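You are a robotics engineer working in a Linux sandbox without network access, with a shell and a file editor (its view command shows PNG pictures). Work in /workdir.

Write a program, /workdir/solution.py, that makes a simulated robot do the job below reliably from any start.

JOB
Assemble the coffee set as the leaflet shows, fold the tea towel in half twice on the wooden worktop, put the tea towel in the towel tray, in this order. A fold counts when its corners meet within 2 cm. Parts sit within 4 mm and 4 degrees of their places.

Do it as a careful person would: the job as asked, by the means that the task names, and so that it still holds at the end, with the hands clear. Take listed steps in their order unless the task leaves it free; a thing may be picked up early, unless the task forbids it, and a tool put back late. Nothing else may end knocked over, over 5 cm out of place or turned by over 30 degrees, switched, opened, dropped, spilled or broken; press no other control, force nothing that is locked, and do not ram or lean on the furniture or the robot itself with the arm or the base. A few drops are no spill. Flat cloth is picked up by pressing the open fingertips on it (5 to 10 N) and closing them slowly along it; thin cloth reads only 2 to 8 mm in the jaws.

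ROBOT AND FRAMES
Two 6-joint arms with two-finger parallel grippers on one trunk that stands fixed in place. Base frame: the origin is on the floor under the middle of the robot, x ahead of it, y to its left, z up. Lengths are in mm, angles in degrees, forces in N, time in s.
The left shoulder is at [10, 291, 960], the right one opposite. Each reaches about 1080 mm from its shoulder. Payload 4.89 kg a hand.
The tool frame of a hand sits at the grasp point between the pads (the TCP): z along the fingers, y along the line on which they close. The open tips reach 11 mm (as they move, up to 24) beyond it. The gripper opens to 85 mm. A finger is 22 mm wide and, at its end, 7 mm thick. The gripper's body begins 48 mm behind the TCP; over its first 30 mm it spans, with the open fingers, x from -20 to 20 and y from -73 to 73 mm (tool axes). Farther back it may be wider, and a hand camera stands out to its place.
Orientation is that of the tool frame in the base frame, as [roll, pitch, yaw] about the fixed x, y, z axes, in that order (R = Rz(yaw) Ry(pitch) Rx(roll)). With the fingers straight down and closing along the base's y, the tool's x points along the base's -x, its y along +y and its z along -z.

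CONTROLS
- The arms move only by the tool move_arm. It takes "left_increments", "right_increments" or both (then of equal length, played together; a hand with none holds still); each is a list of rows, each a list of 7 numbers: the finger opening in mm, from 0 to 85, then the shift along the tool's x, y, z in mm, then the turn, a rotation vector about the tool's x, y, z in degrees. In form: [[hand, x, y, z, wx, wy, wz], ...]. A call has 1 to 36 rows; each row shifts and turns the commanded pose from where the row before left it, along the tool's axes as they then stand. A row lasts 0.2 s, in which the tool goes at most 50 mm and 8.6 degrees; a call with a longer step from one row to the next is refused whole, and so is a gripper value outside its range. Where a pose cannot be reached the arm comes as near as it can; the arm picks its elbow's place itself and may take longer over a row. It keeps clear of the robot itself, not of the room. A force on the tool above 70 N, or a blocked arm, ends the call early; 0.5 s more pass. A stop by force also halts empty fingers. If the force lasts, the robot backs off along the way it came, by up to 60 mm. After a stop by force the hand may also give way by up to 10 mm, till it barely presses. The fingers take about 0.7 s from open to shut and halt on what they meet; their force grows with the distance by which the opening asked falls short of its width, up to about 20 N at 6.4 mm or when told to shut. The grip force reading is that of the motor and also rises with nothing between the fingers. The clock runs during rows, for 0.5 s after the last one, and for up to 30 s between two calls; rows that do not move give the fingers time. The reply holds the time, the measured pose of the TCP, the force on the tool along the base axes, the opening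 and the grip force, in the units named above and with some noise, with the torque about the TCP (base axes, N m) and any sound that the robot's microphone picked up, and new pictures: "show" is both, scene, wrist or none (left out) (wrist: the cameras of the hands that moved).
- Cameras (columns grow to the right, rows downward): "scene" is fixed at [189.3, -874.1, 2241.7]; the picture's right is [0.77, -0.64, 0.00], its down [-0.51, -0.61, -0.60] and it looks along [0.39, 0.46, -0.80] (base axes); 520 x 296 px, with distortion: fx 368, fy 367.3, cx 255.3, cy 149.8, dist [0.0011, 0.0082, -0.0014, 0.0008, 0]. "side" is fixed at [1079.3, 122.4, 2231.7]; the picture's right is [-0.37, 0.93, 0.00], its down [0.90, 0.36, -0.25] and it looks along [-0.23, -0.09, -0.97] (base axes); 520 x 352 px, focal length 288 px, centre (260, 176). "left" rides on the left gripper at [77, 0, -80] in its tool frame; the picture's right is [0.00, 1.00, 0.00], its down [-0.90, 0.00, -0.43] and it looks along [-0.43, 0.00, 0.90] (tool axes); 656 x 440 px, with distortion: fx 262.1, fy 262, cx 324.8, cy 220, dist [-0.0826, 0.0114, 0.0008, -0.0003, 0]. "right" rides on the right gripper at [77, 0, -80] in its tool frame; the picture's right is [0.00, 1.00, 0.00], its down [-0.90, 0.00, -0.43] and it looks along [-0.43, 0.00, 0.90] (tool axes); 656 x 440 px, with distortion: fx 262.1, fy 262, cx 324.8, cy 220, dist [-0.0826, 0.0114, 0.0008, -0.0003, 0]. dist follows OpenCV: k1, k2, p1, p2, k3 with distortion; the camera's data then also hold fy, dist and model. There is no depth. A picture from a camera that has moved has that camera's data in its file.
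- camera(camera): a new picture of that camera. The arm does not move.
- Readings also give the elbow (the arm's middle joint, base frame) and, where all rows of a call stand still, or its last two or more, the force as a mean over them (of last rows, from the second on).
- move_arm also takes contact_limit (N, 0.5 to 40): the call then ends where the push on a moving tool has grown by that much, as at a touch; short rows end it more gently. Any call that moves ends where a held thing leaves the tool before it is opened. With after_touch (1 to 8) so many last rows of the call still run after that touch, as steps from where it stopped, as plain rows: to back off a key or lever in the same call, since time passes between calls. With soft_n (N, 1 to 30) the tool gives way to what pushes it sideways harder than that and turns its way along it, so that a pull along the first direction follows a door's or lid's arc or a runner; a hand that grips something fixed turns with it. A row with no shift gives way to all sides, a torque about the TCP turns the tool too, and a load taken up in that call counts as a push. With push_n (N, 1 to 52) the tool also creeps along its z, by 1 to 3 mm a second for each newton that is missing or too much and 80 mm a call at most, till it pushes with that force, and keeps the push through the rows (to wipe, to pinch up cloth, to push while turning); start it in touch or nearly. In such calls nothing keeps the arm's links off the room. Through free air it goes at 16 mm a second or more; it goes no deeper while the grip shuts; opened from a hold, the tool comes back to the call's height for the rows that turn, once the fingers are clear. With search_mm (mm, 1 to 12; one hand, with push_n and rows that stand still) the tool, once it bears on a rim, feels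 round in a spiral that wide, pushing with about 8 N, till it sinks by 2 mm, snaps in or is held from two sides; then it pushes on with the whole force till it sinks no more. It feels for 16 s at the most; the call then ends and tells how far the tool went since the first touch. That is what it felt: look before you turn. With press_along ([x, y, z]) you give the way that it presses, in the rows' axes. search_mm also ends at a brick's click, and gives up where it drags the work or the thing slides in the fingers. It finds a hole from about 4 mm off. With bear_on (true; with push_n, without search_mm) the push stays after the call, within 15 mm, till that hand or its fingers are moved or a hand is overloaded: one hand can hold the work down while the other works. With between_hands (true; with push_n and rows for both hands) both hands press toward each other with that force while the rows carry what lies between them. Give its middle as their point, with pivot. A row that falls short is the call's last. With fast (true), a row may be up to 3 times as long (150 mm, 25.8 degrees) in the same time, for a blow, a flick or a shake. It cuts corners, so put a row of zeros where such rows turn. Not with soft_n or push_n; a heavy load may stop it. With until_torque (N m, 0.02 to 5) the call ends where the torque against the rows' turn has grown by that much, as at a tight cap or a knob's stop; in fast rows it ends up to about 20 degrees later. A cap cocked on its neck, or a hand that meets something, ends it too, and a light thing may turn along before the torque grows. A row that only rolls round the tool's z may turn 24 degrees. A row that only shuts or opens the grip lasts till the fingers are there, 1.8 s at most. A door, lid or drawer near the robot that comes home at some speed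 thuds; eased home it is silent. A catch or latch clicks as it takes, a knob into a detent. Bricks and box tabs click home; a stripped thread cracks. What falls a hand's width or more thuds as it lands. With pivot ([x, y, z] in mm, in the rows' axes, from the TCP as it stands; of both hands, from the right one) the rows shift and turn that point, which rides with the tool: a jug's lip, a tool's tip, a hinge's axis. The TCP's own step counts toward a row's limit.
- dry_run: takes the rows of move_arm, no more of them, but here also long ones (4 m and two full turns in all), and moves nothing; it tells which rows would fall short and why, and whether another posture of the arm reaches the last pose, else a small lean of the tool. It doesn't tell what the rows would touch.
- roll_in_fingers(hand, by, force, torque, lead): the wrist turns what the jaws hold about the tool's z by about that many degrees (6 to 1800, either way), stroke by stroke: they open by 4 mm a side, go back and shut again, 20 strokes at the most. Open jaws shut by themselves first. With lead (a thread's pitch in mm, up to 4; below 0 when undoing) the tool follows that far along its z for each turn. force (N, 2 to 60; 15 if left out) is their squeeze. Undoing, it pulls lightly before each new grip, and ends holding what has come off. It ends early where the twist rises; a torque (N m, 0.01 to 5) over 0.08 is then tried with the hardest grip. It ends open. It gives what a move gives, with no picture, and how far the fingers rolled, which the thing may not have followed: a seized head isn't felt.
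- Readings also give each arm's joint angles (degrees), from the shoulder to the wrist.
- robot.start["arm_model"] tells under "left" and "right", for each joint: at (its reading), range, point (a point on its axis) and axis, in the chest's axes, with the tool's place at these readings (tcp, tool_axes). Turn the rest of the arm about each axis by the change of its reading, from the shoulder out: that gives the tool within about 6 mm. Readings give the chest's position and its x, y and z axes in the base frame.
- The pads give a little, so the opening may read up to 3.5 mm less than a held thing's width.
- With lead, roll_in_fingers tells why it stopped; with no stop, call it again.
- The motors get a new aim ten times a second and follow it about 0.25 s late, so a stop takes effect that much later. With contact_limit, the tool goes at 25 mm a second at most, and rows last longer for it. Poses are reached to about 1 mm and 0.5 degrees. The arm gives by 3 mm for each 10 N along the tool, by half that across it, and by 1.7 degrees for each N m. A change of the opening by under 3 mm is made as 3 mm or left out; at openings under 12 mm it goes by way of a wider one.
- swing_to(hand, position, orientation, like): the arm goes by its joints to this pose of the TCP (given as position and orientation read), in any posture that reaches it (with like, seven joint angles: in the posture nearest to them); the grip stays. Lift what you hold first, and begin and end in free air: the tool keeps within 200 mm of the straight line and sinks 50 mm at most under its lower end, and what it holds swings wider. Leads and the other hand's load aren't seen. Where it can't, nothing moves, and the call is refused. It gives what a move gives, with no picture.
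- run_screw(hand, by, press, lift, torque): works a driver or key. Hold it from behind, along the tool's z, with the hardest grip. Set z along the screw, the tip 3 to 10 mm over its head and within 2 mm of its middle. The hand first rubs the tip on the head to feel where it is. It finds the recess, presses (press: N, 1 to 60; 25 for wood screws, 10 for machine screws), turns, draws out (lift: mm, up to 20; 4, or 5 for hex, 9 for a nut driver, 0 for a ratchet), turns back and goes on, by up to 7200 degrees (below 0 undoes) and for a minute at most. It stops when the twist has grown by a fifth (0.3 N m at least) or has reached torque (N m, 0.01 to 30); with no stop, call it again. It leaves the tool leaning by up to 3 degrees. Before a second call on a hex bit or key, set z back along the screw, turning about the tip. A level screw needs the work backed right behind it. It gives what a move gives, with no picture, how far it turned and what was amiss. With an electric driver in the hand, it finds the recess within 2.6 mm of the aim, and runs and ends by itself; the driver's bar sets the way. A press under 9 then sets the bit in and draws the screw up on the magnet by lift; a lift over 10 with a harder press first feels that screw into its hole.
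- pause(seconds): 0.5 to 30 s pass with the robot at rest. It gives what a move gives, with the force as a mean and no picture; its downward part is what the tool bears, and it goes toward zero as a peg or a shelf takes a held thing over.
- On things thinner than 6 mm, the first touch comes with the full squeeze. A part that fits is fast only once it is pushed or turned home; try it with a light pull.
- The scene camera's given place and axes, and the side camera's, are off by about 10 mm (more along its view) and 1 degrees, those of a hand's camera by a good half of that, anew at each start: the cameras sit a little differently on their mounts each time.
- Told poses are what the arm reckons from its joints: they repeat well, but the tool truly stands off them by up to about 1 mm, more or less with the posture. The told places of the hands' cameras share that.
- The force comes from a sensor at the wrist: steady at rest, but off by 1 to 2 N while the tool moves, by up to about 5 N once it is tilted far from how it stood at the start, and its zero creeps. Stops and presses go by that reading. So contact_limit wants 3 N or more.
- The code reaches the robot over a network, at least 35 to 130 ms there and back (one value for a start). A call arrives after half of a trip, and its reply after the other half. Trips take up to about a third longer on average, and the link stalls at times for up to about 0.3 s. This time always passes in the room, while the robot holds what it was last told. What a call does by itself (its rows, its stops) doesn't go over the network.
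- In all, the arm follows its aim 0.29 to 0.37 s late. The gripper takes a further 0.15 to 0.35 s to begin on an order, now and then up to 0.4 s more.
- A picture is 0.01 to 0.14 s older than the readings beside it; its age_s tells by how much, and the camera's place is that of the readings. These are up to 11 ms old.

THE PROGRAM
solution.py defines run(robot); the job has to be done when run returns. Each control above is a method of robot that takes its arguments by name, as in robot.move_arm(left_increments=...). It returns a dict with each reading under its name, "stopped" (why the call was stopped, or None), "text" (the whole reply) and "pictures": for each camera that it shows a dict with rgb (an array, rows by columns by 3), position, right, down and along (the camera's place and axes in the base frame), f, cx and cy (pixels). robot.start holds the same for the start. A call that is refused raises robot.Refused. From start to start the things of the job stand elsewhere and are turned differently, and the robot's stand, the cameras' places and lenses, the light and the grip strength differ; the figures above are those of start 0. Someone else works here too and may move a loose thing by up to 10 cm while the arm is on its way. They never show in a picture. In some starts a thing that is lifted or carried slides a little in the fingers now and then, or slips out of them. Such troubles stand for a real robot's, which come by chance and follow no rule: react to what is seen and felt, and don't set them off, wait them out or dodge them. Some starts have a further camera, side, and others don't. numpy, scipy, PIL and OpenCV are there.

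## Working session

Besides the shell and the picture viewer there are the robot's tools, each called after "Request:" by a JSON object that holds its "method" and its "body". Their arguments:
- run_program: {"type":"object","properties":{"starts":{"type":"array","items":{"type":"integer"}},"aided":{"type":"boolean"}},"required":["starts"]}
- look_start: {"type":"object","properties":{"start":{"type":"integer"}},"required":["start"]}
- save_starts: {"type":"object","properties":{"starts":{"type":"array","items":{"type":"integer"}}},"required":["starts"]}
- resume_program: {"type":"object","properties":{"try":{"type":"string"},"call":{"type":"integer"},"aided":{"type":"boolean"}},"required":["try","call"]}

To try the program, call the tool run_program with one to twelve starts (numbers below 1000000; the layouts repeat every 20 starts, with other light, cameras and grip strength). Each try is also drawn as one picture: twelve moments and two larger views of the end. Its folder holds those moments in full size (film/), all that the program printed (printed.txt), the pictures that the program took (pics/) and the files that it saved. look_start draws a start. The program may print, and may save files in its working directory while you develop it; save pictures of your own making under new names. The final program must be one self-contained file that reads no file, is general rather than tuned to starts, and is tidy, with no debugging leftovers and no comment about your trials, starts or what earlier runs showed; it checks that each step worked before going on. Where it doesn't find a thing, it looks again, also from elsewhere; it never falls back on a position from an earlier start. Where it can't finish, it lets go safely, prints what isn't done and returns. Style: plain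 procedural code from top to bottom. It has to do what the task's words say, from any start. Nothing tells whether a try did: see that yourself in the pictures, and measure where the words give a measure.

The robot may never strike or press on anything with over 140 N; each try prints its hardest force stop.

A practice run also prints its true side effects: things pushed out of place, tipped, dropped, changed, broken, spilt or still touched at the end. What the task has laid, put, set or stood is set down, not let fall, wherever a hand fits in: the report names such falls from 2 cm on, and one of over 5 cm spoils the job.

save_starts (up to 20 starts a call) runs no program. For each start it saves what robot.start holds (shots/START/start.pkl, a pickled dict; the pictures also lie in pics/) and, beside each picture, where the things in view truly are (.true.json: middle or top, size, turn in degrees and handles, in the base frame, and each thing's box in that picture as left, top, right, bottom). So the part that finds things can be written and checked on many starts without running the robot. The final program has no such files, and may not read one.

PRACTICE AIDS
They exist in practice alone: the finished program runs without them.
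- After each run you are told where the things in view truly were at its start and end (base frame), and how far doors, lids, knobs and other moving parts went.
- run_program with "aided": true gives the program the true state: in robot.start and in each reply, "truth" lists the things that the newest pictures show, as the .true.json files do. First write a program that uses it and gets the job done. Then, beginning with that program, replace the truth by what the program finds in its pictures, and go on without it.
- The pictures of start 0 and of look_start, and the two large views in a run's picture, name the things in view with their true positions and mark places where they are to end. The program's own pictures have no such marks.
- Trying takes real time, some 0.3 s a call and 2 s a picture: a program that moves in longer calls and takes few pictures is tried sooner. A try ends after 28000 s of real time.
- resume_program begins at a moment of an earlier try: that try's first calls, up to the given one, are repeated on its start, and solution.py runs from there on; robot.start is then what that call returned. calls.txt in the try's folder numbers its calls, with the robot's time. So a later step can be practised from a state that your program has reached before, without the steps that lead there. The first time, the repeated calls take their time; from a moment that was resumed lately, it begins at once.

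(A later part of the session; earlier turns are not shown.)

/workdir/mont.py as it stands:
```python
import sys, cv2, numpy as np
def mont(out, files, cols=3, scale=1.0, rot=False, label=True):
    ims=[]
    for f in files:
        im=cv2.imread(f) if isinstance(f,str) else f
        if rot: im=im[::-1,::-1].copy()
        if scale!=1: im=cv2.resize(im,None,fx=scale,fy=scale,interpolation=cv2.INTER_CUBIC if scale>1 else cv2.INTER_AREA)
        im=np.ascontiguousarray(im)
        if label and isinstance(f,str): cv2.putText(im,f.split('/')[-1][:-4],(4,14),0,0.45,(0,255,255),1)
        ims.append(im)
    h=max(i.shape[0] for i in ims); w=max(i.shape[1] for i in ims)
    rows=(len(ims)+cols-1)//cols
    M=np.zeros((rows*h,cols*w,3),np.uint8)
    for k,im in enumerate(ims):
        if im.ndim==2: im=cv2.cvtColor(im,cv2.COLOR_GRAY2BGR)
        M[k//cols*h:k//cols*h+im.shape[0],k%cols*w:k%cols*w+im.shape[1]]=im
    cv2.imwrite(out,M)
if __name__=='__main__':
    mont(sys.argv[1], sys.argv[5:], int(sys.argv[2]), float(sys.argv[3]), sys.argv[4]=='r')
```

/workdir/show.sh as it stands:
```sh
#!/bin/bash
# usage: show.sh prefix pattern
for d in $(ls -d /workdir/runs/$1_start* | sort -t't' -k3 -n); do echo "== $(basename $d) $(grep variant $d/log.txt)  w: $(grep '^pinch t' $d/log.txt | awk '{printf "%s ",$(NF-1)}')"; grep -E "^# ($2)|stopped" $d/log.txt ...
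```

Request:
{"method": "run_program", "body": {"starts": [6,26,46,66,86,106,126,146], "aided": true}}

```text
start 6: the program ran to its end; ended at 98 s after 35 calls; force stops 0; side effects: none; picture: runs/016_start6/film.png
truly, at the start (base frame, mm): serving board middle [795.0, -364.0, 916.0], turned -99.0 degrees; tasting glass middle [906.0, -289.0, 945.0], turned -164.0 degrees; filter saucer middle [816.0, -512.0, 919.0], turned 9.0 degrees; filter chamber middle [808.0, -159.0, 936.0], turned 131.0 degrees; filter press middle [692.0, -501.0, 931.0], turned 27.0 degrees; filter lid middle [898.0, -374.0, 923.0], turned -174.0 degrees; milk pot middle [658.0, -427.0, 932.0], turned -5.0 degrees; tea towel middle [870.0, 101.0, 911.0], its own corners [[712.0, -104.0, 911.0], [1013.0, -107.0, 911.0], [1022.0, 296.0, 911.0], [721.0, 298.0, 911.0]], 100% lying open; wooden worktop top [890.0, -9.0, 910.0], turned -90.0 degrees; towel tray top [762.0, 459.0, 914.0], turned -91.0 degrees
truly, at the end (base frame, mm): serving board middle [795.0, -364.0, 916.0], turned -99.0 degrees; tasting glass middle [906.0, -289.0, 945.0], turned -164.0 degrees; filter saucer middle [816.0, -512.0, 919.0], turned 9.0 degrees; filter chamber middle [808.0, -159.0, 936.0], turned 131.0 degrees; filter press middle [692.0, -501.0, 931.0], turned 27.0 degrees; filter lid middle [898.0, -374.0, 923.0], turned -174.0 degrees; milk pot middle [658.0, -427.0, 932.0], turned -5.0 degrees; tea towel middle [725.0, 485.0, 919.0], its own corners [[653.0, 394.0, 915.0], [652.0, 396.0, 924.0], [659.0, 376.0, 915.0], [652.0, 388.0, 926.0]], 27% lying open; wooden worktop top [890.0, -9.0, 910.0], turned -90.0 degrees; towel tray top [762.0, 459.0, 914.0],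 turned -91.0 degrees; towel tray middle [762.0, 459.0, 925.0], turned -91.0 degrees; washing-up liquid middle [1120.0, 380.0, 1022.0], turned -90.0 degrees
truly, parts that move: top sink unit drawer slides from 0 (shut) to 475 (open) mm: 0 at the start, 0 to 0 on the way, 0 at the end; second sink unit drawer slides from 0 (shut) to 475 (open) mm: 0 at the start, 0 to 0 on the way, 0 at the end; third sink unit drawer slides from 0 (shut) to 475 (open) mm: 0 at the start, 0 to 0 on the way, 0 at the end

start 26: the program ran to its end; ended at 102 s after 35 calls; force stops 0; side effects: tea towel on the floor; picture: runs/016_start26/film.png
truly, at the start (base frame, mm): serving board middle [795.0, -364.0, 916.0], turned -99.0 degrees; tasting glass middle [906.0, -289.0, 945.0], turned -164.0 degrees; filter saucer middle [816.0, -512.0, 919.0], turned 9.0 degrees; filter chamber middle [808.0, -159.0, 936.0], turned 131.0 degrees; filter press middle [692.0, -501.0, 931.0], turned 27.0 degrees; filter lid middle [898.0, -374.0, 923.0], turned -174.0 degrees; milk pot middle [658.0, -427.0, 932.0], turned -5.0 degrees; tea towel middle [870.0, 101.0, 911.0], its own corners [[712.0, -104.0, 911.0], [1013.0, -107.0, 911.0], [1022.0, 296.0, 911.0], [721.0, 298.0, 911.0]], 100% lying open; wooden worktop top [890.0, -9.0, 910.0], turned -90.0 degrees; towel tray top [762.0, 459.0, 914.0], turned -91.0 degrees
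truly, at the end (base frame, mm): serving board middle [795.0, -364.0, 916.0], turned -99.0 degrees; tasting glass middle [906.0, -289.0, 945.0], turned -164.0 degrees; filter saucer middle [816.0, -512.0, 919.0], turned 9.0 degrees; filter chamber middle [808.0, -159.0, 936.0], turned 131.0 degrees; filter press middle [692.0, -501.0, 931.0], turned 27.0 degrees; filter lid middle [898.0, -374.0, 923.0], turned -174.0 degrees; milk pot middle [658.0, -427.0, 932.0], turned -5.0 degrees; tea towel middle [582.0, 545.0, 16.0], its own corners [[605.0, 648.0, 2.0], [551.0, 501.0, 1.0], [503.0, 595.0, 1.0], [563.0, 675.0, 8.0]], 20% lying open; wooden worktop top [890.0, -9.0, 910.0], turned -90.0 degrees; towel tray top [762.0, 459.0, 914.0], turned -91.0 degrees; towel tray middle [762.0, 459.0, 925.0], turned -91.0 degrees; washing-up liquid middle [1120.0, 380.0, 1022.0], turned -90.0 degrees
truly, parts that move: top sink unit drawer slides from 0 (shut) to 475 (open) mm: 0 at the start, 0 to 0 on the way, 0 at the end; second sink unit drawer slides from 0 (shut) to 475 (open) mm: 0 at the start, 0 to 0 on the way, 0 at the end; third sink unit drawer slides from 0 (shut) to 475 (open) mm: 0 at the start, 0 to 0 on the way, 0 at the end

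start 46: the program ran to its end; ended at 102 s after 36 calls; force stops 0; side effects: none; picture: runs/016_start46/film.png
truly, at the start (base frame, mm): serving board middle [795.0, -364.0, 916.0], turned -99.0 degrees; tasting glass middle [906.0, -289.0, 945.0], turned -164.0 degrees; filter saucer middle [816.0, -512.0, 919.0], turned 9.0 degrees; filter chamber middle [808.0, -159.0, 936.0], turned 131.0 degrees; filter press middle [692.0, -501.0, 931.0], turned 27.0 degrees; filter lid middle [898.0, -374.0, 923.0], turned -174.0 degrees; milk pot middle [658.0, -427.0, 932.0], turned -5.0 degrees; tea towel middle [870.0, 101.0, 911.0], its own corners [[712.0, -104.0, 911.0], [1013.0, -107.0, 911.0], [1022.0, 296.0, 911.0], [721.0, 298.0, 911.0]], 100% lying open; wooden worktop top [890.0, -9.0, 910.0], turned -90.0 degrees; towel tray top [762.0, 459.0, 914.0], turned -91.0 degrees
truly, at the end (base frame, mm): serving board middle [795.0, -364.0, 916.0], turned -99.0 degrees; tasting glass middle [906.0, -289.0, 945.0], turned -164.0 degrees; filter saucer middle [816.0, -512.0, 919.0], turned 9.0 degrees; filter chamber middle [808.0, -159.0, 936.0], turned 131.0 degrees; filter press middle [692.0, -501.0, 931.0], turned 27.0 degrees; filter lid middle [898.0, -374.0, 923.0], turned -174.0 degrees; milk pot middle [658.0, -427.0, 932.0], turned -5.0 degrees; tea towel middle [732.0, 478.0, 918.0], its own corners [[665.0, 384.0, 915.0], [659.0, 392.0, 925.0], [668.0, 364.0, 915.0], [657.0, 384.0, 925.0]], 28% lying open; wooden worktop top [890.0, -9.0, 910.0], turned -90.0 degrees; towel tray top [762.0, 459.0, 914.0], turned -91.0 degrees; towel tray middle [762.0, 459.0, 925.0], turned -91.0 degrees; washing-up liquid middle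 [1120.0, 380.0, 1022.0], turned -90.0 degrees
truly, parts that move: top sink unit drawer slides from 0 (shut) to 475 (open) mm: 0 at the start, 0 to 0 on the way, 0 at the end; second sink unit drawer slides from 0 (shut) to 475 (open) mm: 0 at the start, 0 to 0 on the way, 0 at the end; third sink unit drawer slides from 0 (shut) to 475 (open) mm: 0 at the start, 0 to 0 on the way, 0 at the end

start 66: the program ran to its end; ended at 101 s after 36 calls; force stops 0; side effects: none; picture: runs/016_start66/film.png
truly, at the start (base frame, mm): serving board middle [795.0, -364.0, 916.0], turned -99.0 degrees; tasting glass middle [906.0, -289.0, 945.0], turned -164.0 degrees; filter saucer middle [816.0, -512.0, 919.0], turned 9.0 degrees; filter chamber middle [808.0, -159.0, 936.0], turned 131.0 degrees; filter press middle [692.0, -501.0, 931.0], turned 27.0 degrees; filter lid middle [898.0, -374.0, 923.0], turned -174.0 degrees; milk pot middle [658.0, -427.0, 932.0], turned -5.0 degrees; tea towel middle [870.0, 101.0, 911.0], its own corners [[712.0, -104.0, 911.0], [1013.0, -107.0, 911.0], [1022.0, 296.0, 911.0], [721.0, 298.0, 911.0]], 100% lying open; wooden worktop top [890.0, -9.0, 910.0], turned -90.0 degrees; towel tray top [762.0, 459.0, 914.0], turned -91.0 degrees
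truly, at the end (base frame, mm): serving board middle [795.0, -364.0, 916.0], turned -99.0 degrees; tasting glass middle [906.0, -289.0, 945.0], turned -164.0 degrees; filter saucer middle [816.0, -512.0, 919.0], turned 9.0 degrees; filter chamber middle [808.0, -159.0, 936.0], turned 131.0 degrees; filter press middle [692.0, -501.0, 931.0], turned 27.0 degrees; filter lid middle [898.0, -374.0, 923.0], turned -174.0 degrees; milk pot middle [658.0, -427.0, 932.0], turned -5.0 degrees; tea towel middle [727.0, 487.0, 919.0], its own corners [[664.0, 385.0, 915.0], [659.0, 410.0, 925.0], [663.0, 377.0, 915.0], [657.0, 390.0, 925.0]], 26% lying open; wooden worktop top [890.0, -9.0, 910.0], turned -90.0 degrees; towel tray top [762.0, 459.0, 914.0], turned -91.0 degrees; towel tray middle [762.0, 459.0, 925.0], turned -91.0 degrees; washing-up liquid middle [1120.0, 380.0, 1022.0], turned -90.0 degrees
truly, parts that move: top sink unit drawer slides from 0 (shut) to 475 (open) mm: 0 at the start, 0 to 0 on the way, 0 at the end; second sink unit drawer slides from 0 (shut) to 475 (open) mm: 0 at the start, 0 to 0 on the way, 0 at the end; third sink unit drawer slides from 0 (shut) to 475 (open) mm: 0 at the start, 0 to 0 on the way, 0 at the end

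start 86: the program ran to its end; ended at 109 s after 36 calls; force stops 0; side effects: none; picture: runs/016_start86/film.png
truly, at the start (base frame, mm): serving board middle [795.0, -364.0, 916.0], turned -99.0 degrees; tasting glass middle [906.0, -289.0, 945.0], turned -164.0 degrees; filter saucer middle [816.0, -512.0, 919.0], turned 9.0 degrees; filter chamber middle [808.0, -159.0, 936.0], turned 131.0 degrees; filter press middle [692.0, -501.0, 931.0], turned 27.0 degrees; filter lid middle [898.0, -374.0, 923.0], turned -174.0 degrees; milk pot middle [658.0, -427.0, 932.0], turned -5.0 degrees; tea towel middle [870.0, 101.0, 911.0], its own corners [[712.0, -104.0, 911.0], [1013.0, -107.0, 911.0], [1022.0, 296.0, 911.0], [721.0, 298.0, 911.0]], 100% lying open; wooden worktop top [890.0, -9.0, 910.0], turned -90.0 degrees; towel tray top [762.0, 459.0, 914.0], turned -91.0 degrees
truly, at the end (base frame, mm): serving board middle [795.0, -364.0, 916.0], turned -99.0 degrees; tasting glass middle [906.0, -289.0, 945.0], turned -164.0 degrees; filter saucer middle [816.0, -512.0, 919.0], turned 9.0 degrees; filter chamber middle [808.0, -159.0, 936.0], turned 131.0 degrees; filter press middle [692.0, -501.0, 931.0], turned 27.0 degrees; filter lid middle [898.0, -374.0, 923.0], turned -174.0 degrees; milk pot middle [658.0, -427.0, 932.0], turned -5.0 degrees; tea towel middle [728.0, 475.0, 918.0], its own corners [[655.0, 397.0, 915.0], [654.0, 404.0, 925.0], [663.0, 351.0, 916.0], [661.0, 364.0, 919.0]], 29% lying open; wooden worktop top [890.0, -9.0, 910.0], turned -90.0 degrees; towel tray top [762.0, 459.0, 914.0], turned -91.0 degrees; towel tray middle [762.0, 459.0, 925.0], turned -91.0 degrees; washing-up liquid middle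 [1120.0, 380.0, 1022.0], turned -90.0 degrees
truly, parts that move: top sink unit drawer slides from 0 (shut) to 475 (open) mm: 0 at the start, 0 to 0 on the way, 0 at the end; second sink unit drawer slides from 0 (shut) to 475 (open) mm: 0 at the start, 0 to 0 on the way, 0 at the end; third sink unit drawer slides from 0 (shut) to 475 (open) mm: 0 at the start, 0 to 0 on the way, 0 at the end

start 106: the program ran to its end; ended at 108 s after 35 calls; force stops 0; side effects: none; picture: runs/016_start106/film.png
truly, at the start (base frame, mm): serving board middle [795.0, -364.0, 916.0], turned -99.0 degrees; tasting glass middle [906.0, -289.0, 945.0], turned -164.0 degrees; filter saucer middle [816.0, -512.0, 919.0], turned 9.0 degrees; filter chamber middle [808.0, -159.0, 936.0], turned 131.0 degrees; filter press middle [692.0, -501.0, 931.0], turned 27.0 degrees; filter lid middle [898.0, -374.0, 923.0], turned -174.0 degrees; milk pot middle [658.0, -427.0, 932.0], turned -5.0 degrees; tea towel middle [870.0, 101.0, 911.0], its own corners [[712.0, -104.0, 911.0], [1013.0, -107.0, 911.0], [1022.0, 296.0, 911.0], [721.0, 298.0, 911.0]], 100% lying open; wooden worktop top [890.0, -9.0, 910.0], turned -90.0 degrees; towel tray top [762.0, 459.0, 914.0], turned -91.0 degrees
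truly, at the end (base frame, mm): serving board middle [795.0, -364.0, 916.0], turned -99.0 degrees; tasting glass middle [906.0, -289.0, 945.0], turned -164.0 degrees; filter saucer middle [816.0, -512.0, 919.0], turned 9.0 degrees; filter chamber middle [808.0, -159.0, 936.0], turned 131.0 degrees; filter press middle [692.0, -501.0, 931.0], turned 27.0 degrees; filter lid middle [898.0, -374.0, 923.0], turned -174.0 degrees; milk pot middle [658.0, -427.0, 932.0], turned -5.0 degrees; tea towel middle [724.0, 479.0, 919.0], its own corners [[665.0, 383.0, 915.0], [659.0, 396.0, 923.0], [666.0, 358.0, 915.0], [667.0, 373.0, 931.0]], 28% lying open; wooden worktop top [890.0, -9.0, 910.0], turned -90.0 degrees; towel tray top [762.0, 459.0, 914.0], turned -91.0 degrees; towel tray middle [762.0, 459.0, 925.0], turned -91.0 degrees; washing-up liquid middle [1120.0, 380.0, 1022.0], turned -90.0 degrees
truly, parts that move: top sink unit drawer slides from 0 (shut) to 475 (open) mm: 0 at the start, 0 to 0 on the way, 0 at the end; second sink unit drawer slides from 0 (shut) to 475 (open) mm: 0 at the start, 0 to 0 on the way, 0 at the end; third sink unit drawer slides from 0 (shut) to 475 (open) mm: 0 at the start, 0 to 0 on the way, 0 at the end

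start 126: the program ran to its end; ended at 106 s after 36 calls; force stops 0; side effects: none; picture: runs/016_start126/film.png
truly, at the start (base frame, mm): serving board middle [795.0, -364.0, 916.0], turned -99.0 degrees; tasting glass middle [906.0, -289.0, 945.0], turned -164.0 degrees; filter saucer middle [816.0, -512.0, 919.0], turned 9.0 degrees; filter chamber middle [808.0, -159.0, 936.0], turned 131.0 degrees; filter press middle [692.0, -501.0, 931.0], turned 27.0 degrees; filter lid middle [898.0, -374.0, 923.0], turned -174.0 degrees; milk pot middle [658.0, -427.0, 932.0], turned -5.0 degrees; tea towel middle [870.0, 101.0, 911.0], its own corners [[712.0, -104.0, 911.0], [1013.0, -107.0, 911.0], [1022.0, 296.0, 911.0], [721.0, 298.0, 911.0]], 100% lying open; wooden worktop top [890.0, -9.0, 910.0], turned -90.0 degrees; towel tray top [762.0, 459.0, 914.0], turned -91.0 degrees
truly, at the end (base frame, mm): serving board middle [795.0, -364.0, 916.0], turned -99.0 degrees; tasting glass middle [906.0, -289.0, 945.0], turned -164.0 degrees; filter saucer middle [816.0, -512.0, 919.0], turned 9.0 degrees; filter chamber middle [808.0, -159.0, 936.0], turned 131.0 degrees; filter press middle [692.0, -501.0, 931.0], turned 27.0 degrees; filter lid middle [898.0, -374.0, 923.0], turned -174.0 degrees; milk pot middle [658.0, -427.0, 932.0], turned -5.0 degrees; tea towel middle [725.0, 490.0, 920.0], its own corners [[666.0, 399.0, 915.0], [676.0, 413.0, 921.0], [673.0, 366.0, 915.0], [667.0, 378.0, 919.0]], 27% lying open; wooden worktop top [890.0, -9.0, 910.0], turned -90.0 degrees; towel tray top [762.0, 460.0, 914.0], turned -91.0 degrees; towel tray middle [762.0, 460.0, 925.0], turned -91.0 degrees; washing-up liquid middle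 [1120.0, 380.0, 1022.0], turned -90.0 degrees
truly, parts that move: top sink unit drawer slides from 0 (shut) to 475 (open) mm: 0 at the start, 0 to 0 on the way, 0 at the end; second sink unit drawer slides from 0 (shut) to 475 (open) mm: 0 at the start, 0 to 0 on the way, 0 at the end; third sink unit drawer slides from 0 (shut) to 475 (open) mm: 0 at the start, 0 to 0 on the way, 0 at the end

start 146: the program ran to its end; ended at 100 s after 35 calls; force stops 0; side effects: none; picture: runs/016_start146/film.png
truly, at the start (base frame, mm): serving board middle [795.0, -364.0, 916.0], turned -99.0 degrees; tasting glass middle [906.0, -289.0, 945.0], turned -164.0 degrees; filter saucer middle [816.0, -512.0, 919.0], turned 9.0 degrees; filter chamber middle [808.0, -159.0, 936.0], turned 131.0 degrees; filter press middle [692.0, -501.0, 931.0], turned 27.0 degrees; filter lid middle [898.0, -374.0, 923.0], turned -174.0 degrees; milk pot middle [658.0, -427.0, 932.0], turned -5.0 degrees; tea towel middle [870.0, 101.0, 911.0], its own corners [[712.0, -104.0, 911.0], [1013.0, -107.0, 911.0], [1022.0, 296.0, 911.0], [721.0, 298.0, 911.0]], 100% lying open; wooden worktop top [890.0, -9.0, 910.0], turned -90.0 degrees; towel tray top [762.0, 459.0, 914.0], turned -91.0 degrees
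truly, at the end (base frame, mm): serving board middle [795.0, -364.0, 916.0], turned -99.0 degrees; tasting glass middle [906.0, -289.0, 945.0], turned -164.0 degrees; filter saucer middle [816.0, -512.0, 919.0], turned 9.0 degrees; filter chamber middle [808.0, -159.0, 936.0], turned 131.0 degrees; filter press middle [692.0, -501.0, 931.0], turned 27.0 degrees; filter lid middle [898.0, -374.0, 923.0], turned -174.0 degrees; milk pot middle [658.0, -427.0, 932.0], turned -5.0 degrees; tea towel middle [720.0, 491.0, 919.0], its own corners [[659.0, 395.0, 915.0], [655.0, 401.0, 922.0], [651.0, 380.0, 916.0], [657.0, 388.0, 928.0]], 27% lying open; wooden worktop top [890.0, -9.0, 910.0], turned -90.0 degrees; towel tray top [762.0, 460.0, 914.0], turned -91.0 degrees; towel tray middle [762.0, 460.0, 925.0], turned -91.0 degrees; washing-up liquid middle [1120.0, 380.0, 1022.0], turned -90.0 degrees
truly, parts that move: top sink unit drawer slides from 0 (shut) to 475 (open) mm: 0 at the start, 0 to 0 on the way, 0 at the end; second sink unit drawer slides from 0 (shut) to 475 (open) mm: 0 at the start, 0 to 0 on the way, 0 at the end; third sink unit drawer slides from 0 (shut) to 475 (open) mm: 0 at the start, 0 to 0 on the way, 0 at the end
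```

```bash
cd /workdir; ./show.sh 016 'drag|fold1|face|spine|down2|out|fold2|end' | cut -c1-120
```

```text
== 016_start6 # variant 0 15 70 16 180 1 130 0  w: 2.5 2.5 2.5 4.7 8.3 
# drag c0(-14,-111,-23) c1(+287,+6,1) c3(-19,291,-22) c2-c3(+289,+7,1) top 3 max 289
# fold1 c0(-12,-112,-3) c1(+3,+6,9) c3(-14,290,-3) c2-c3(-3,+1,9) top 16 max 7
# face c0(-12,-112,-3) c1(+3,+6,10) c3(-13,290,6) c2-c3(-9,+1,9) top 16 max 9
# spine c0(-11,-111,-3) c1(+3,+5,10) c3(-13,290,6) c2-c3(-9,+1,9) top 16 max 9
# down2 c0(-12,-109,-5) c1(+1,+5,8) c2(-3,+3,30) c3(+7,-1,27) top 34 max 11
# out c0(-10,-110,-7) c1(-1,+5,6) c2(+2,-14,2) c3(-3,-4,10) top 20 max 19
# fold2 c0(-10,-110,-7) c1(-2,+5,6) c2(+2,-14,2) c3(-4,-4,10) top 21 max 19
# end c0(78,394,5) c1(-1,+2,14) c2(+6,-18,5) c3(-1,-6,16) top 28 max 21
== 016_start26 # variant 1 20 70 22 180 0 130 0  w: 1.9 1.9 4.1 7.2 6.5 
# drag c0(-12,-111,-28) c1(+281,+7,1) c3(-16,290,-32) c2-c3(+280,+9,1) top 3 max 281
# fold1 c0(-13,-112,-9) c1(-4,+6,4) c3(-16,289,-14) c2-c3(-8,+2,-2) top 15 max 8
# face c0(-13,-112,-10) c1(-5,+7,2) c3(-7,289,4) c2-c3(-14,-2,9) top 15 max 14
# spine c0(-13,-111,-12) c1(-6,+7,1) c3(-4,289,4) c2-c3(-14,-2,9) top 15 max 14
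stopped: stopped in row 4 (left hand): the held thing left the tool; the commanded pose is now the measured one
# down2 c0(-13,-110,-12) c1(-6,+6,1) c3(-5,281,45) c2-c3(-14,-2,49) top 51 max 14
# out c0(-12,-110,-12) c1(-7,+6,0) c3(-6,291,-16) c2-c3(-17,+1,-13) top 16 max 17
# fold2 c0(-12,-110,-12) c1(-7,+6,2) c3(-6,291,-17) c2-c3(-17,+1,-14) top 16 max 17
# end c0(30,648,-908) c1(-54,-147,-909) c2(-102,-53,-909) c3(-42,+27,-902) top -835 max 174
== 016_start46 # variant 2 15 80 22 180 1 130 1  w: 1.9 1.9 2.5 5.3 7.1 
# drag c0(-13,-110,-24) c1(+286,+4,1) c3(-19,291,-22) c2-c3(+290,+7,1) top 3 max 290
# fold1 c0(-12,-111,-4) c1(-2,+5,7) c3(-13,291,-3) c2-c3(-5,+1,8) top 16 max 5
# face c0(-12,-111,-4) c1(-2,+5,8) c3(-13,291,4) c2-c3(-11,+2,6) top 16 max 11
# spine c0(-11,-109,-2) c1(-1,+5,9) c3(-13,291,4) c2-c3(-11,+2,7) top 16 max 11
# down2 c0(-13,-104,-10) c1(-5,+5,0) c2(-4,-1,26) c3(+8,-4,24) top 29 max 16
# out c0(-12,-104,-10) c1(-7,+5,-1) c2(-2,+0,-1) c3(+5,-12,1) top 22 max 21
# fold2 c0(-12,-104,-10) c1(-7,+5,-2) c2(-3,-1,-3) c3(+3,-12,1) top 26 max 20
# end c0(90,384,5) c1(-6,+8,15) c2(+3,-20,5) c3(-8,+0,15) top 28 max 29
== 016_start66 # variant 3 12 60 16 180 0 160 0  w: 2.4 1.9 2.4 2.4 5.5 
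# drag c0(-17,-111,-17) c1(+294,+6,1) c3(-20,291,-18) c2-c3(+294,+7,1) top 2 max 294
# fold1 c0(-9,-111,-1) c1(+2,+6,10) c3(-12,291,0) c2-c3(+1,+2,13) top 16 max 6
# face c0(-9,-111,-1) c1(+2,+6,10) c3(-9,291,6) c2-c3(-10,+3,11) top 16 max 10
# spine c0(-9,-108,-1) c1(+2,+5,10) c3(-5,290,6) c2-c3(-8,+3,11) top 16 max 9
# down2 c0(-9,-108,-3) c1(-1,+7,8) c2(-3,+7,31) c3(+6,+3,27) top 32 max 10
# out c0(-6,-109,-2) c1(-4,+6,8) c2(+5,-16,0) c3(+1,-7,8) top 21 max 24
# fold2 c0(-6,-109,-2) c1(-5,+7,7) c2(+4,-16,0) c3(-1,-6,7) top 20 max 25
# end c0(89,385,5) c1(-5,+25,15) c2(-1,-8,5) c3(-7,+5,15) top 30 max 33
== 016_start86 # variant 4 20 80 16 0 1 130 1  w: 1.9 1.9 2.7 4.3 4.3 
# drag c0(-10,-110,-33) c1(+275,+3,1) c3(-15,292,-30) c2-c3(+281,+4,1) top 3 max 281
# fold1 c0(-14,-111,-14) c1(-6,+7,0) c3(-15,291,-12) c2-c3(-5,+2,1) top 16 max 9
# face c0(-14,-111,-14) c1(-6,+7,0) c3(-18,289,6) c2-c3(-9,+5,8) top 16 max 10
# spine c0(-14,-110,-13) c1(-7,+7,0) c3(-18,289,6) c2-c3(-8,+5,8) top 16 max 10
# down2 c0(-16,-110,-14) c1(-6,+7,0) c2(-6,+4,27) c3(+3,+4,27) top 35 max 9
# out c0(-15,-111,-13) c1(-6,+6,0) c2(+13,-30,0) c3(+20,-25,17) top 27 max 41
# fold2 c0(-15,-111,-15) c1(-6,+7,-5) c2(-5,-27,-10) c3(-2,-27,1) top 19 max 34
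# end c0(80,397,5) c1(-1,+7,15) c2(+8,-46,6) c3(+6,-33,9) top 24 max 54
== 016_start106 # variant 5 25 70 22 90 1 100 0  w: 2.3 2.3 4.9 2.3 3.6 
# drag c0(-11,-111,-32) c1(+277,+4,1) c3(-16,290,-31) c2-c3(+281,+7,1) top 3 max 281
# fold1 c0(-14,-111,-13) c1(-6,+6,2) c3(-16,290,-13) c2-c3(-7,+2,-2) top 16 max 8
# face c0(-15,-109,-16) c1(-6,+6,-2) c3(-12,288,4) c2-c3(-8,-3,10) top 16 max 9
# spine c0(-14,-107,-14) c1(-7,+6,0) c3(-12,288,4) c2-c3(-8,-3,10) top 15 max 9
# down2 c0(-16,-105,-15) c1(-7,+5,1) c2(-6,+1,29) c3(+5,-4,25) top 33 max 15
# out c0(-14,-106,-17) c1(-8,+6,-6) c2(+2,-27,-10) c3(+11,-18,11) top 29 max 34
# fold2 c0(-14,-106,-17) c1(-8,+6,-7) c2(+2,-27,-11) c3(+7,-19,5) top 41 max 34
# end c0(90,383,5) c1(-6,+13,13) c2(+1,-25,5) c3(+2,-10,21) top 29 max 39
== 016_start126 # variant 6 15 70 26 180 1 160 0  w: 2.2 2.2 2.5 7.9 7.6 
# drag c0(-13,-111,-24) c1(+286,+5,1) c3(-19,291,-22) c2-c3(+289,+6,1) top 3 max 289
# fold1 c0(-13,-112,-4) c1(+1,+6,9) c3(-15,290,-4) c2-c3(-1,+2,8) top 16 max 6
# face c0(-13,-112,-4) c1(+1,+6,9) c3(-14,290,6) c2-c3(-6,+2,9) top 16 max 6
# spine c0(-12,-111,-3) c1(+2,+7,10) c3(-14,290,7) c2-c3(-6,+2,9) top 16 max 7
# down2 c0(-12,-111,-5) c1(+0,+7,7) c2(-1,+4,29) c3(+6,+1,28) top 30 max 8
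# out c0(-8,-113,-3) c1(-2,+6,8) c2(+10,-25,1) c3(+7,-15,3) top 26 max 33
# fold2 c0(-8,-113,-3) c1(-3,+6,8) c2(+6,-24,0) c3(+1,-14,3) top 24 max 31
# end c0(91,399,5) c1(+10,+14,11) c2(+7,-33,5) c3(+1,-21,9) top 41 max 47
== 016_start146 # variant 7 18 75 12 180 0 130 0  w: 2.0 2.0 2.4 1.2 4.4 
# drag c0(-14,-111,-26) c1(+284,+5,1) c3(-20,290,-26) c2-c3(+287,+7,1) top 3 max 287
# fold1 c0(-14,-111,-8) c1(-1,+5,6) c3(-15,290,-10) c2-c3(-5,+2,2) top 16 max 5
# face c0(-14,-111,-9) c1(-1,+5,6) c3(-16,286,5) c2-c3(-11,+6,9) top 16 max 13
# spine c0(-14,-107,-6) c1(+1,+6,8) c3(-13,286,5) c2-c3(-12,+6,9) top 16 max 13
# down2 c0(-12,-110,-6) c1(-1,+6,6) c2(-7,+7,30) c3(+4,+7,27) top 31 max 11
# out c0(-7,-113,-6) c1(-6,+5,5) c2(-4,-14,-2) c3(+3,-13,7) top 29 max 20
# fold2 c0(-8,-113,-6) c1(-6,+5,4) c2(-5,-13,-2) c3(+2,-12,8) top 18 max 19
# end c0(84,395,5) c1(-4,+6,12) c2(-8,-15,6) c3(-2,-7,18) top 27 max 21
```

```bash
cd /workdir; ls runs/016_start126/pics | grep png | tr '\n' ' '; F=""; for s in 126 6 86; do L=($(ls runs/016_start$s/pics/*left.png)); R=($(ls runs/016_start$s/pics/*right.png)); n=${#R[@]}; m=${#L[@]}; F="$F ${R[$((n-3))]} ${R[$((n-2))]} ${L[$((m-7))]} ${L[$((m-6))]}"; done; python3 mont.py tmp/a.png 4 0.7 r $F
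```

```text
000_left.png 000_right.png 000_scene.png 000_side.png 006_left.png 006_right.png 011_left.png 011_right.png 016_left.png 016_right.png 019_right.png 020_right.png 021_right.png 024_left.png 026_left.png 028_left.png 028_right.png 031_right.png 035_left.png 035_right.png 038_left.png 040_left.png 044_left.png 045_left.png 049_left.png 
```

View /workdir/tmp/a.png

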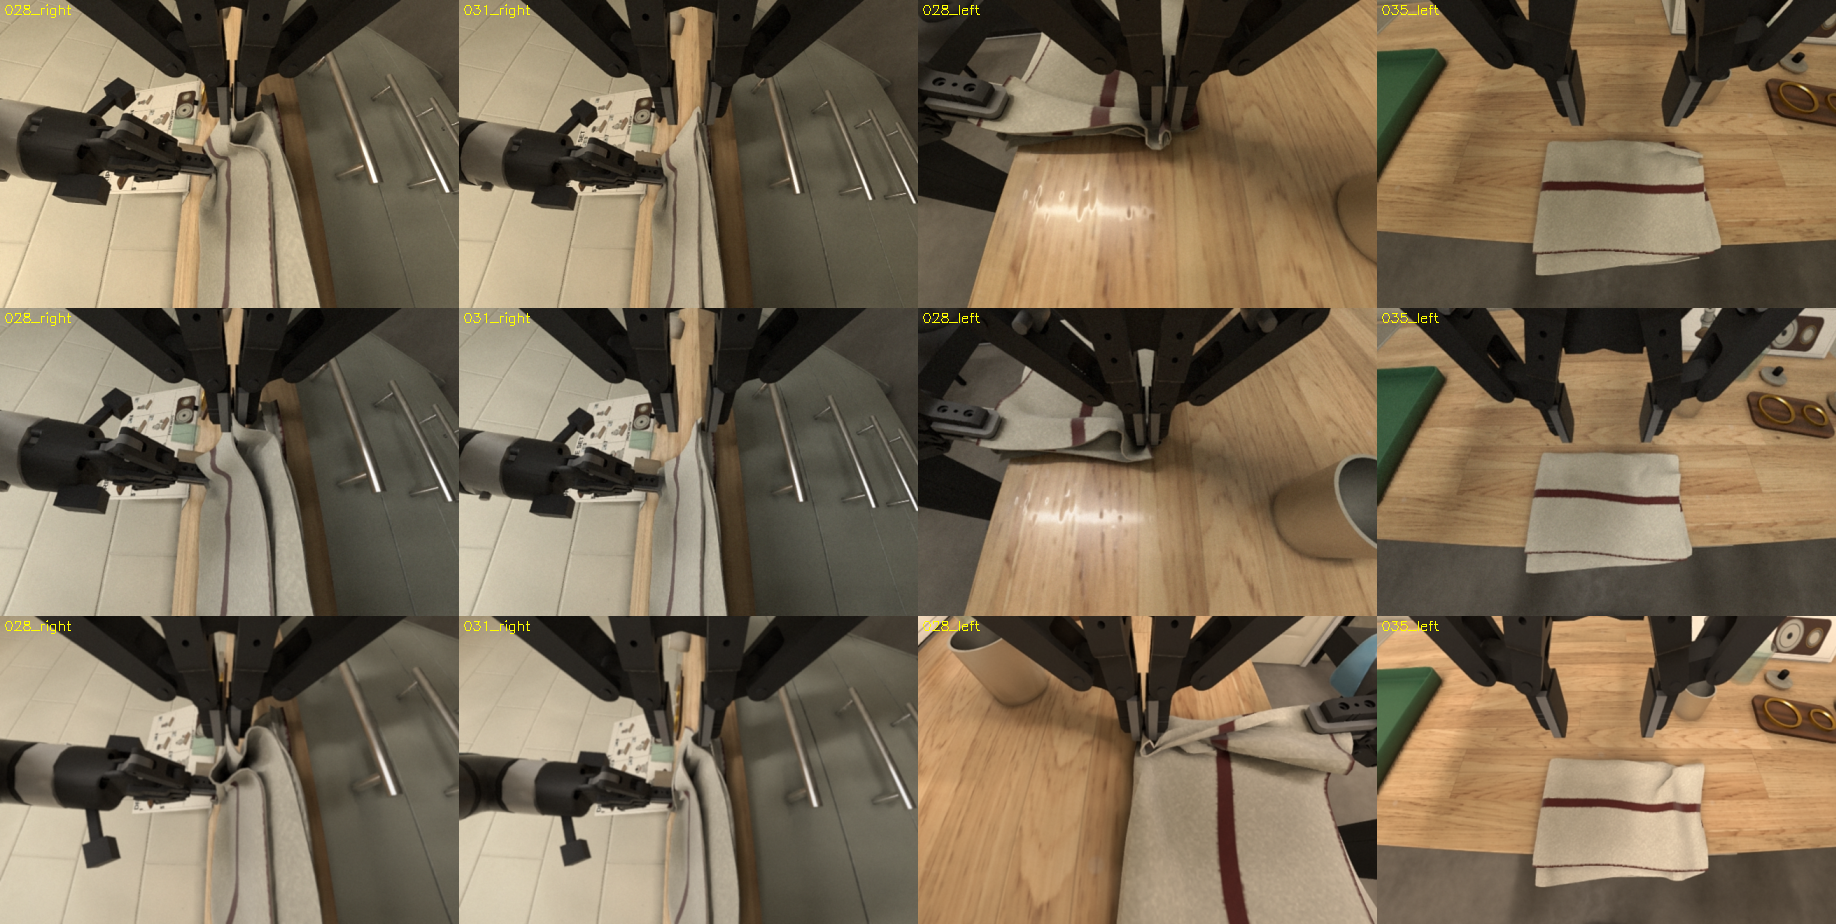

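```bash
cd /workdir; ls; wc -l lib0.py body.py; cat body.py
```

```text
body.py
crop.py
lib0.py
mont.py
pics
runs
shots
show.sh
solution.py
start0
tmp
  480 lib0.py
   11 body.py
  491 total
def run(robot):
    init(robot)
    v = (start_no()//20) % 8
    ov, tilt, sd, yaw, asym, h, full = [(15,70,16,180,1,130,0), (20,70,22,180,0,130,0), (15,80,22,180,1,130,1), (12,60,16,180,0,160,0), (20,80,16,0,1,130,1), (25,70,22,90,1,100,0), (15,70,26,180,1,160,0), (18,75,12,180,0,130,0)][v]
    print('# variant', v, ov, tilt, sd, yaw, asym, h, full)
    try:
        c = dragF(ov+15, -110)
        c = fold1F(c, bias=-5, rel=23)
        c = fold2F(c, tilt=tilt, sd=sd, yaw=yaw, asym=asym)
        transferF(c, h, full=full)
    except Exception as e: print('# end', repr(e))
```

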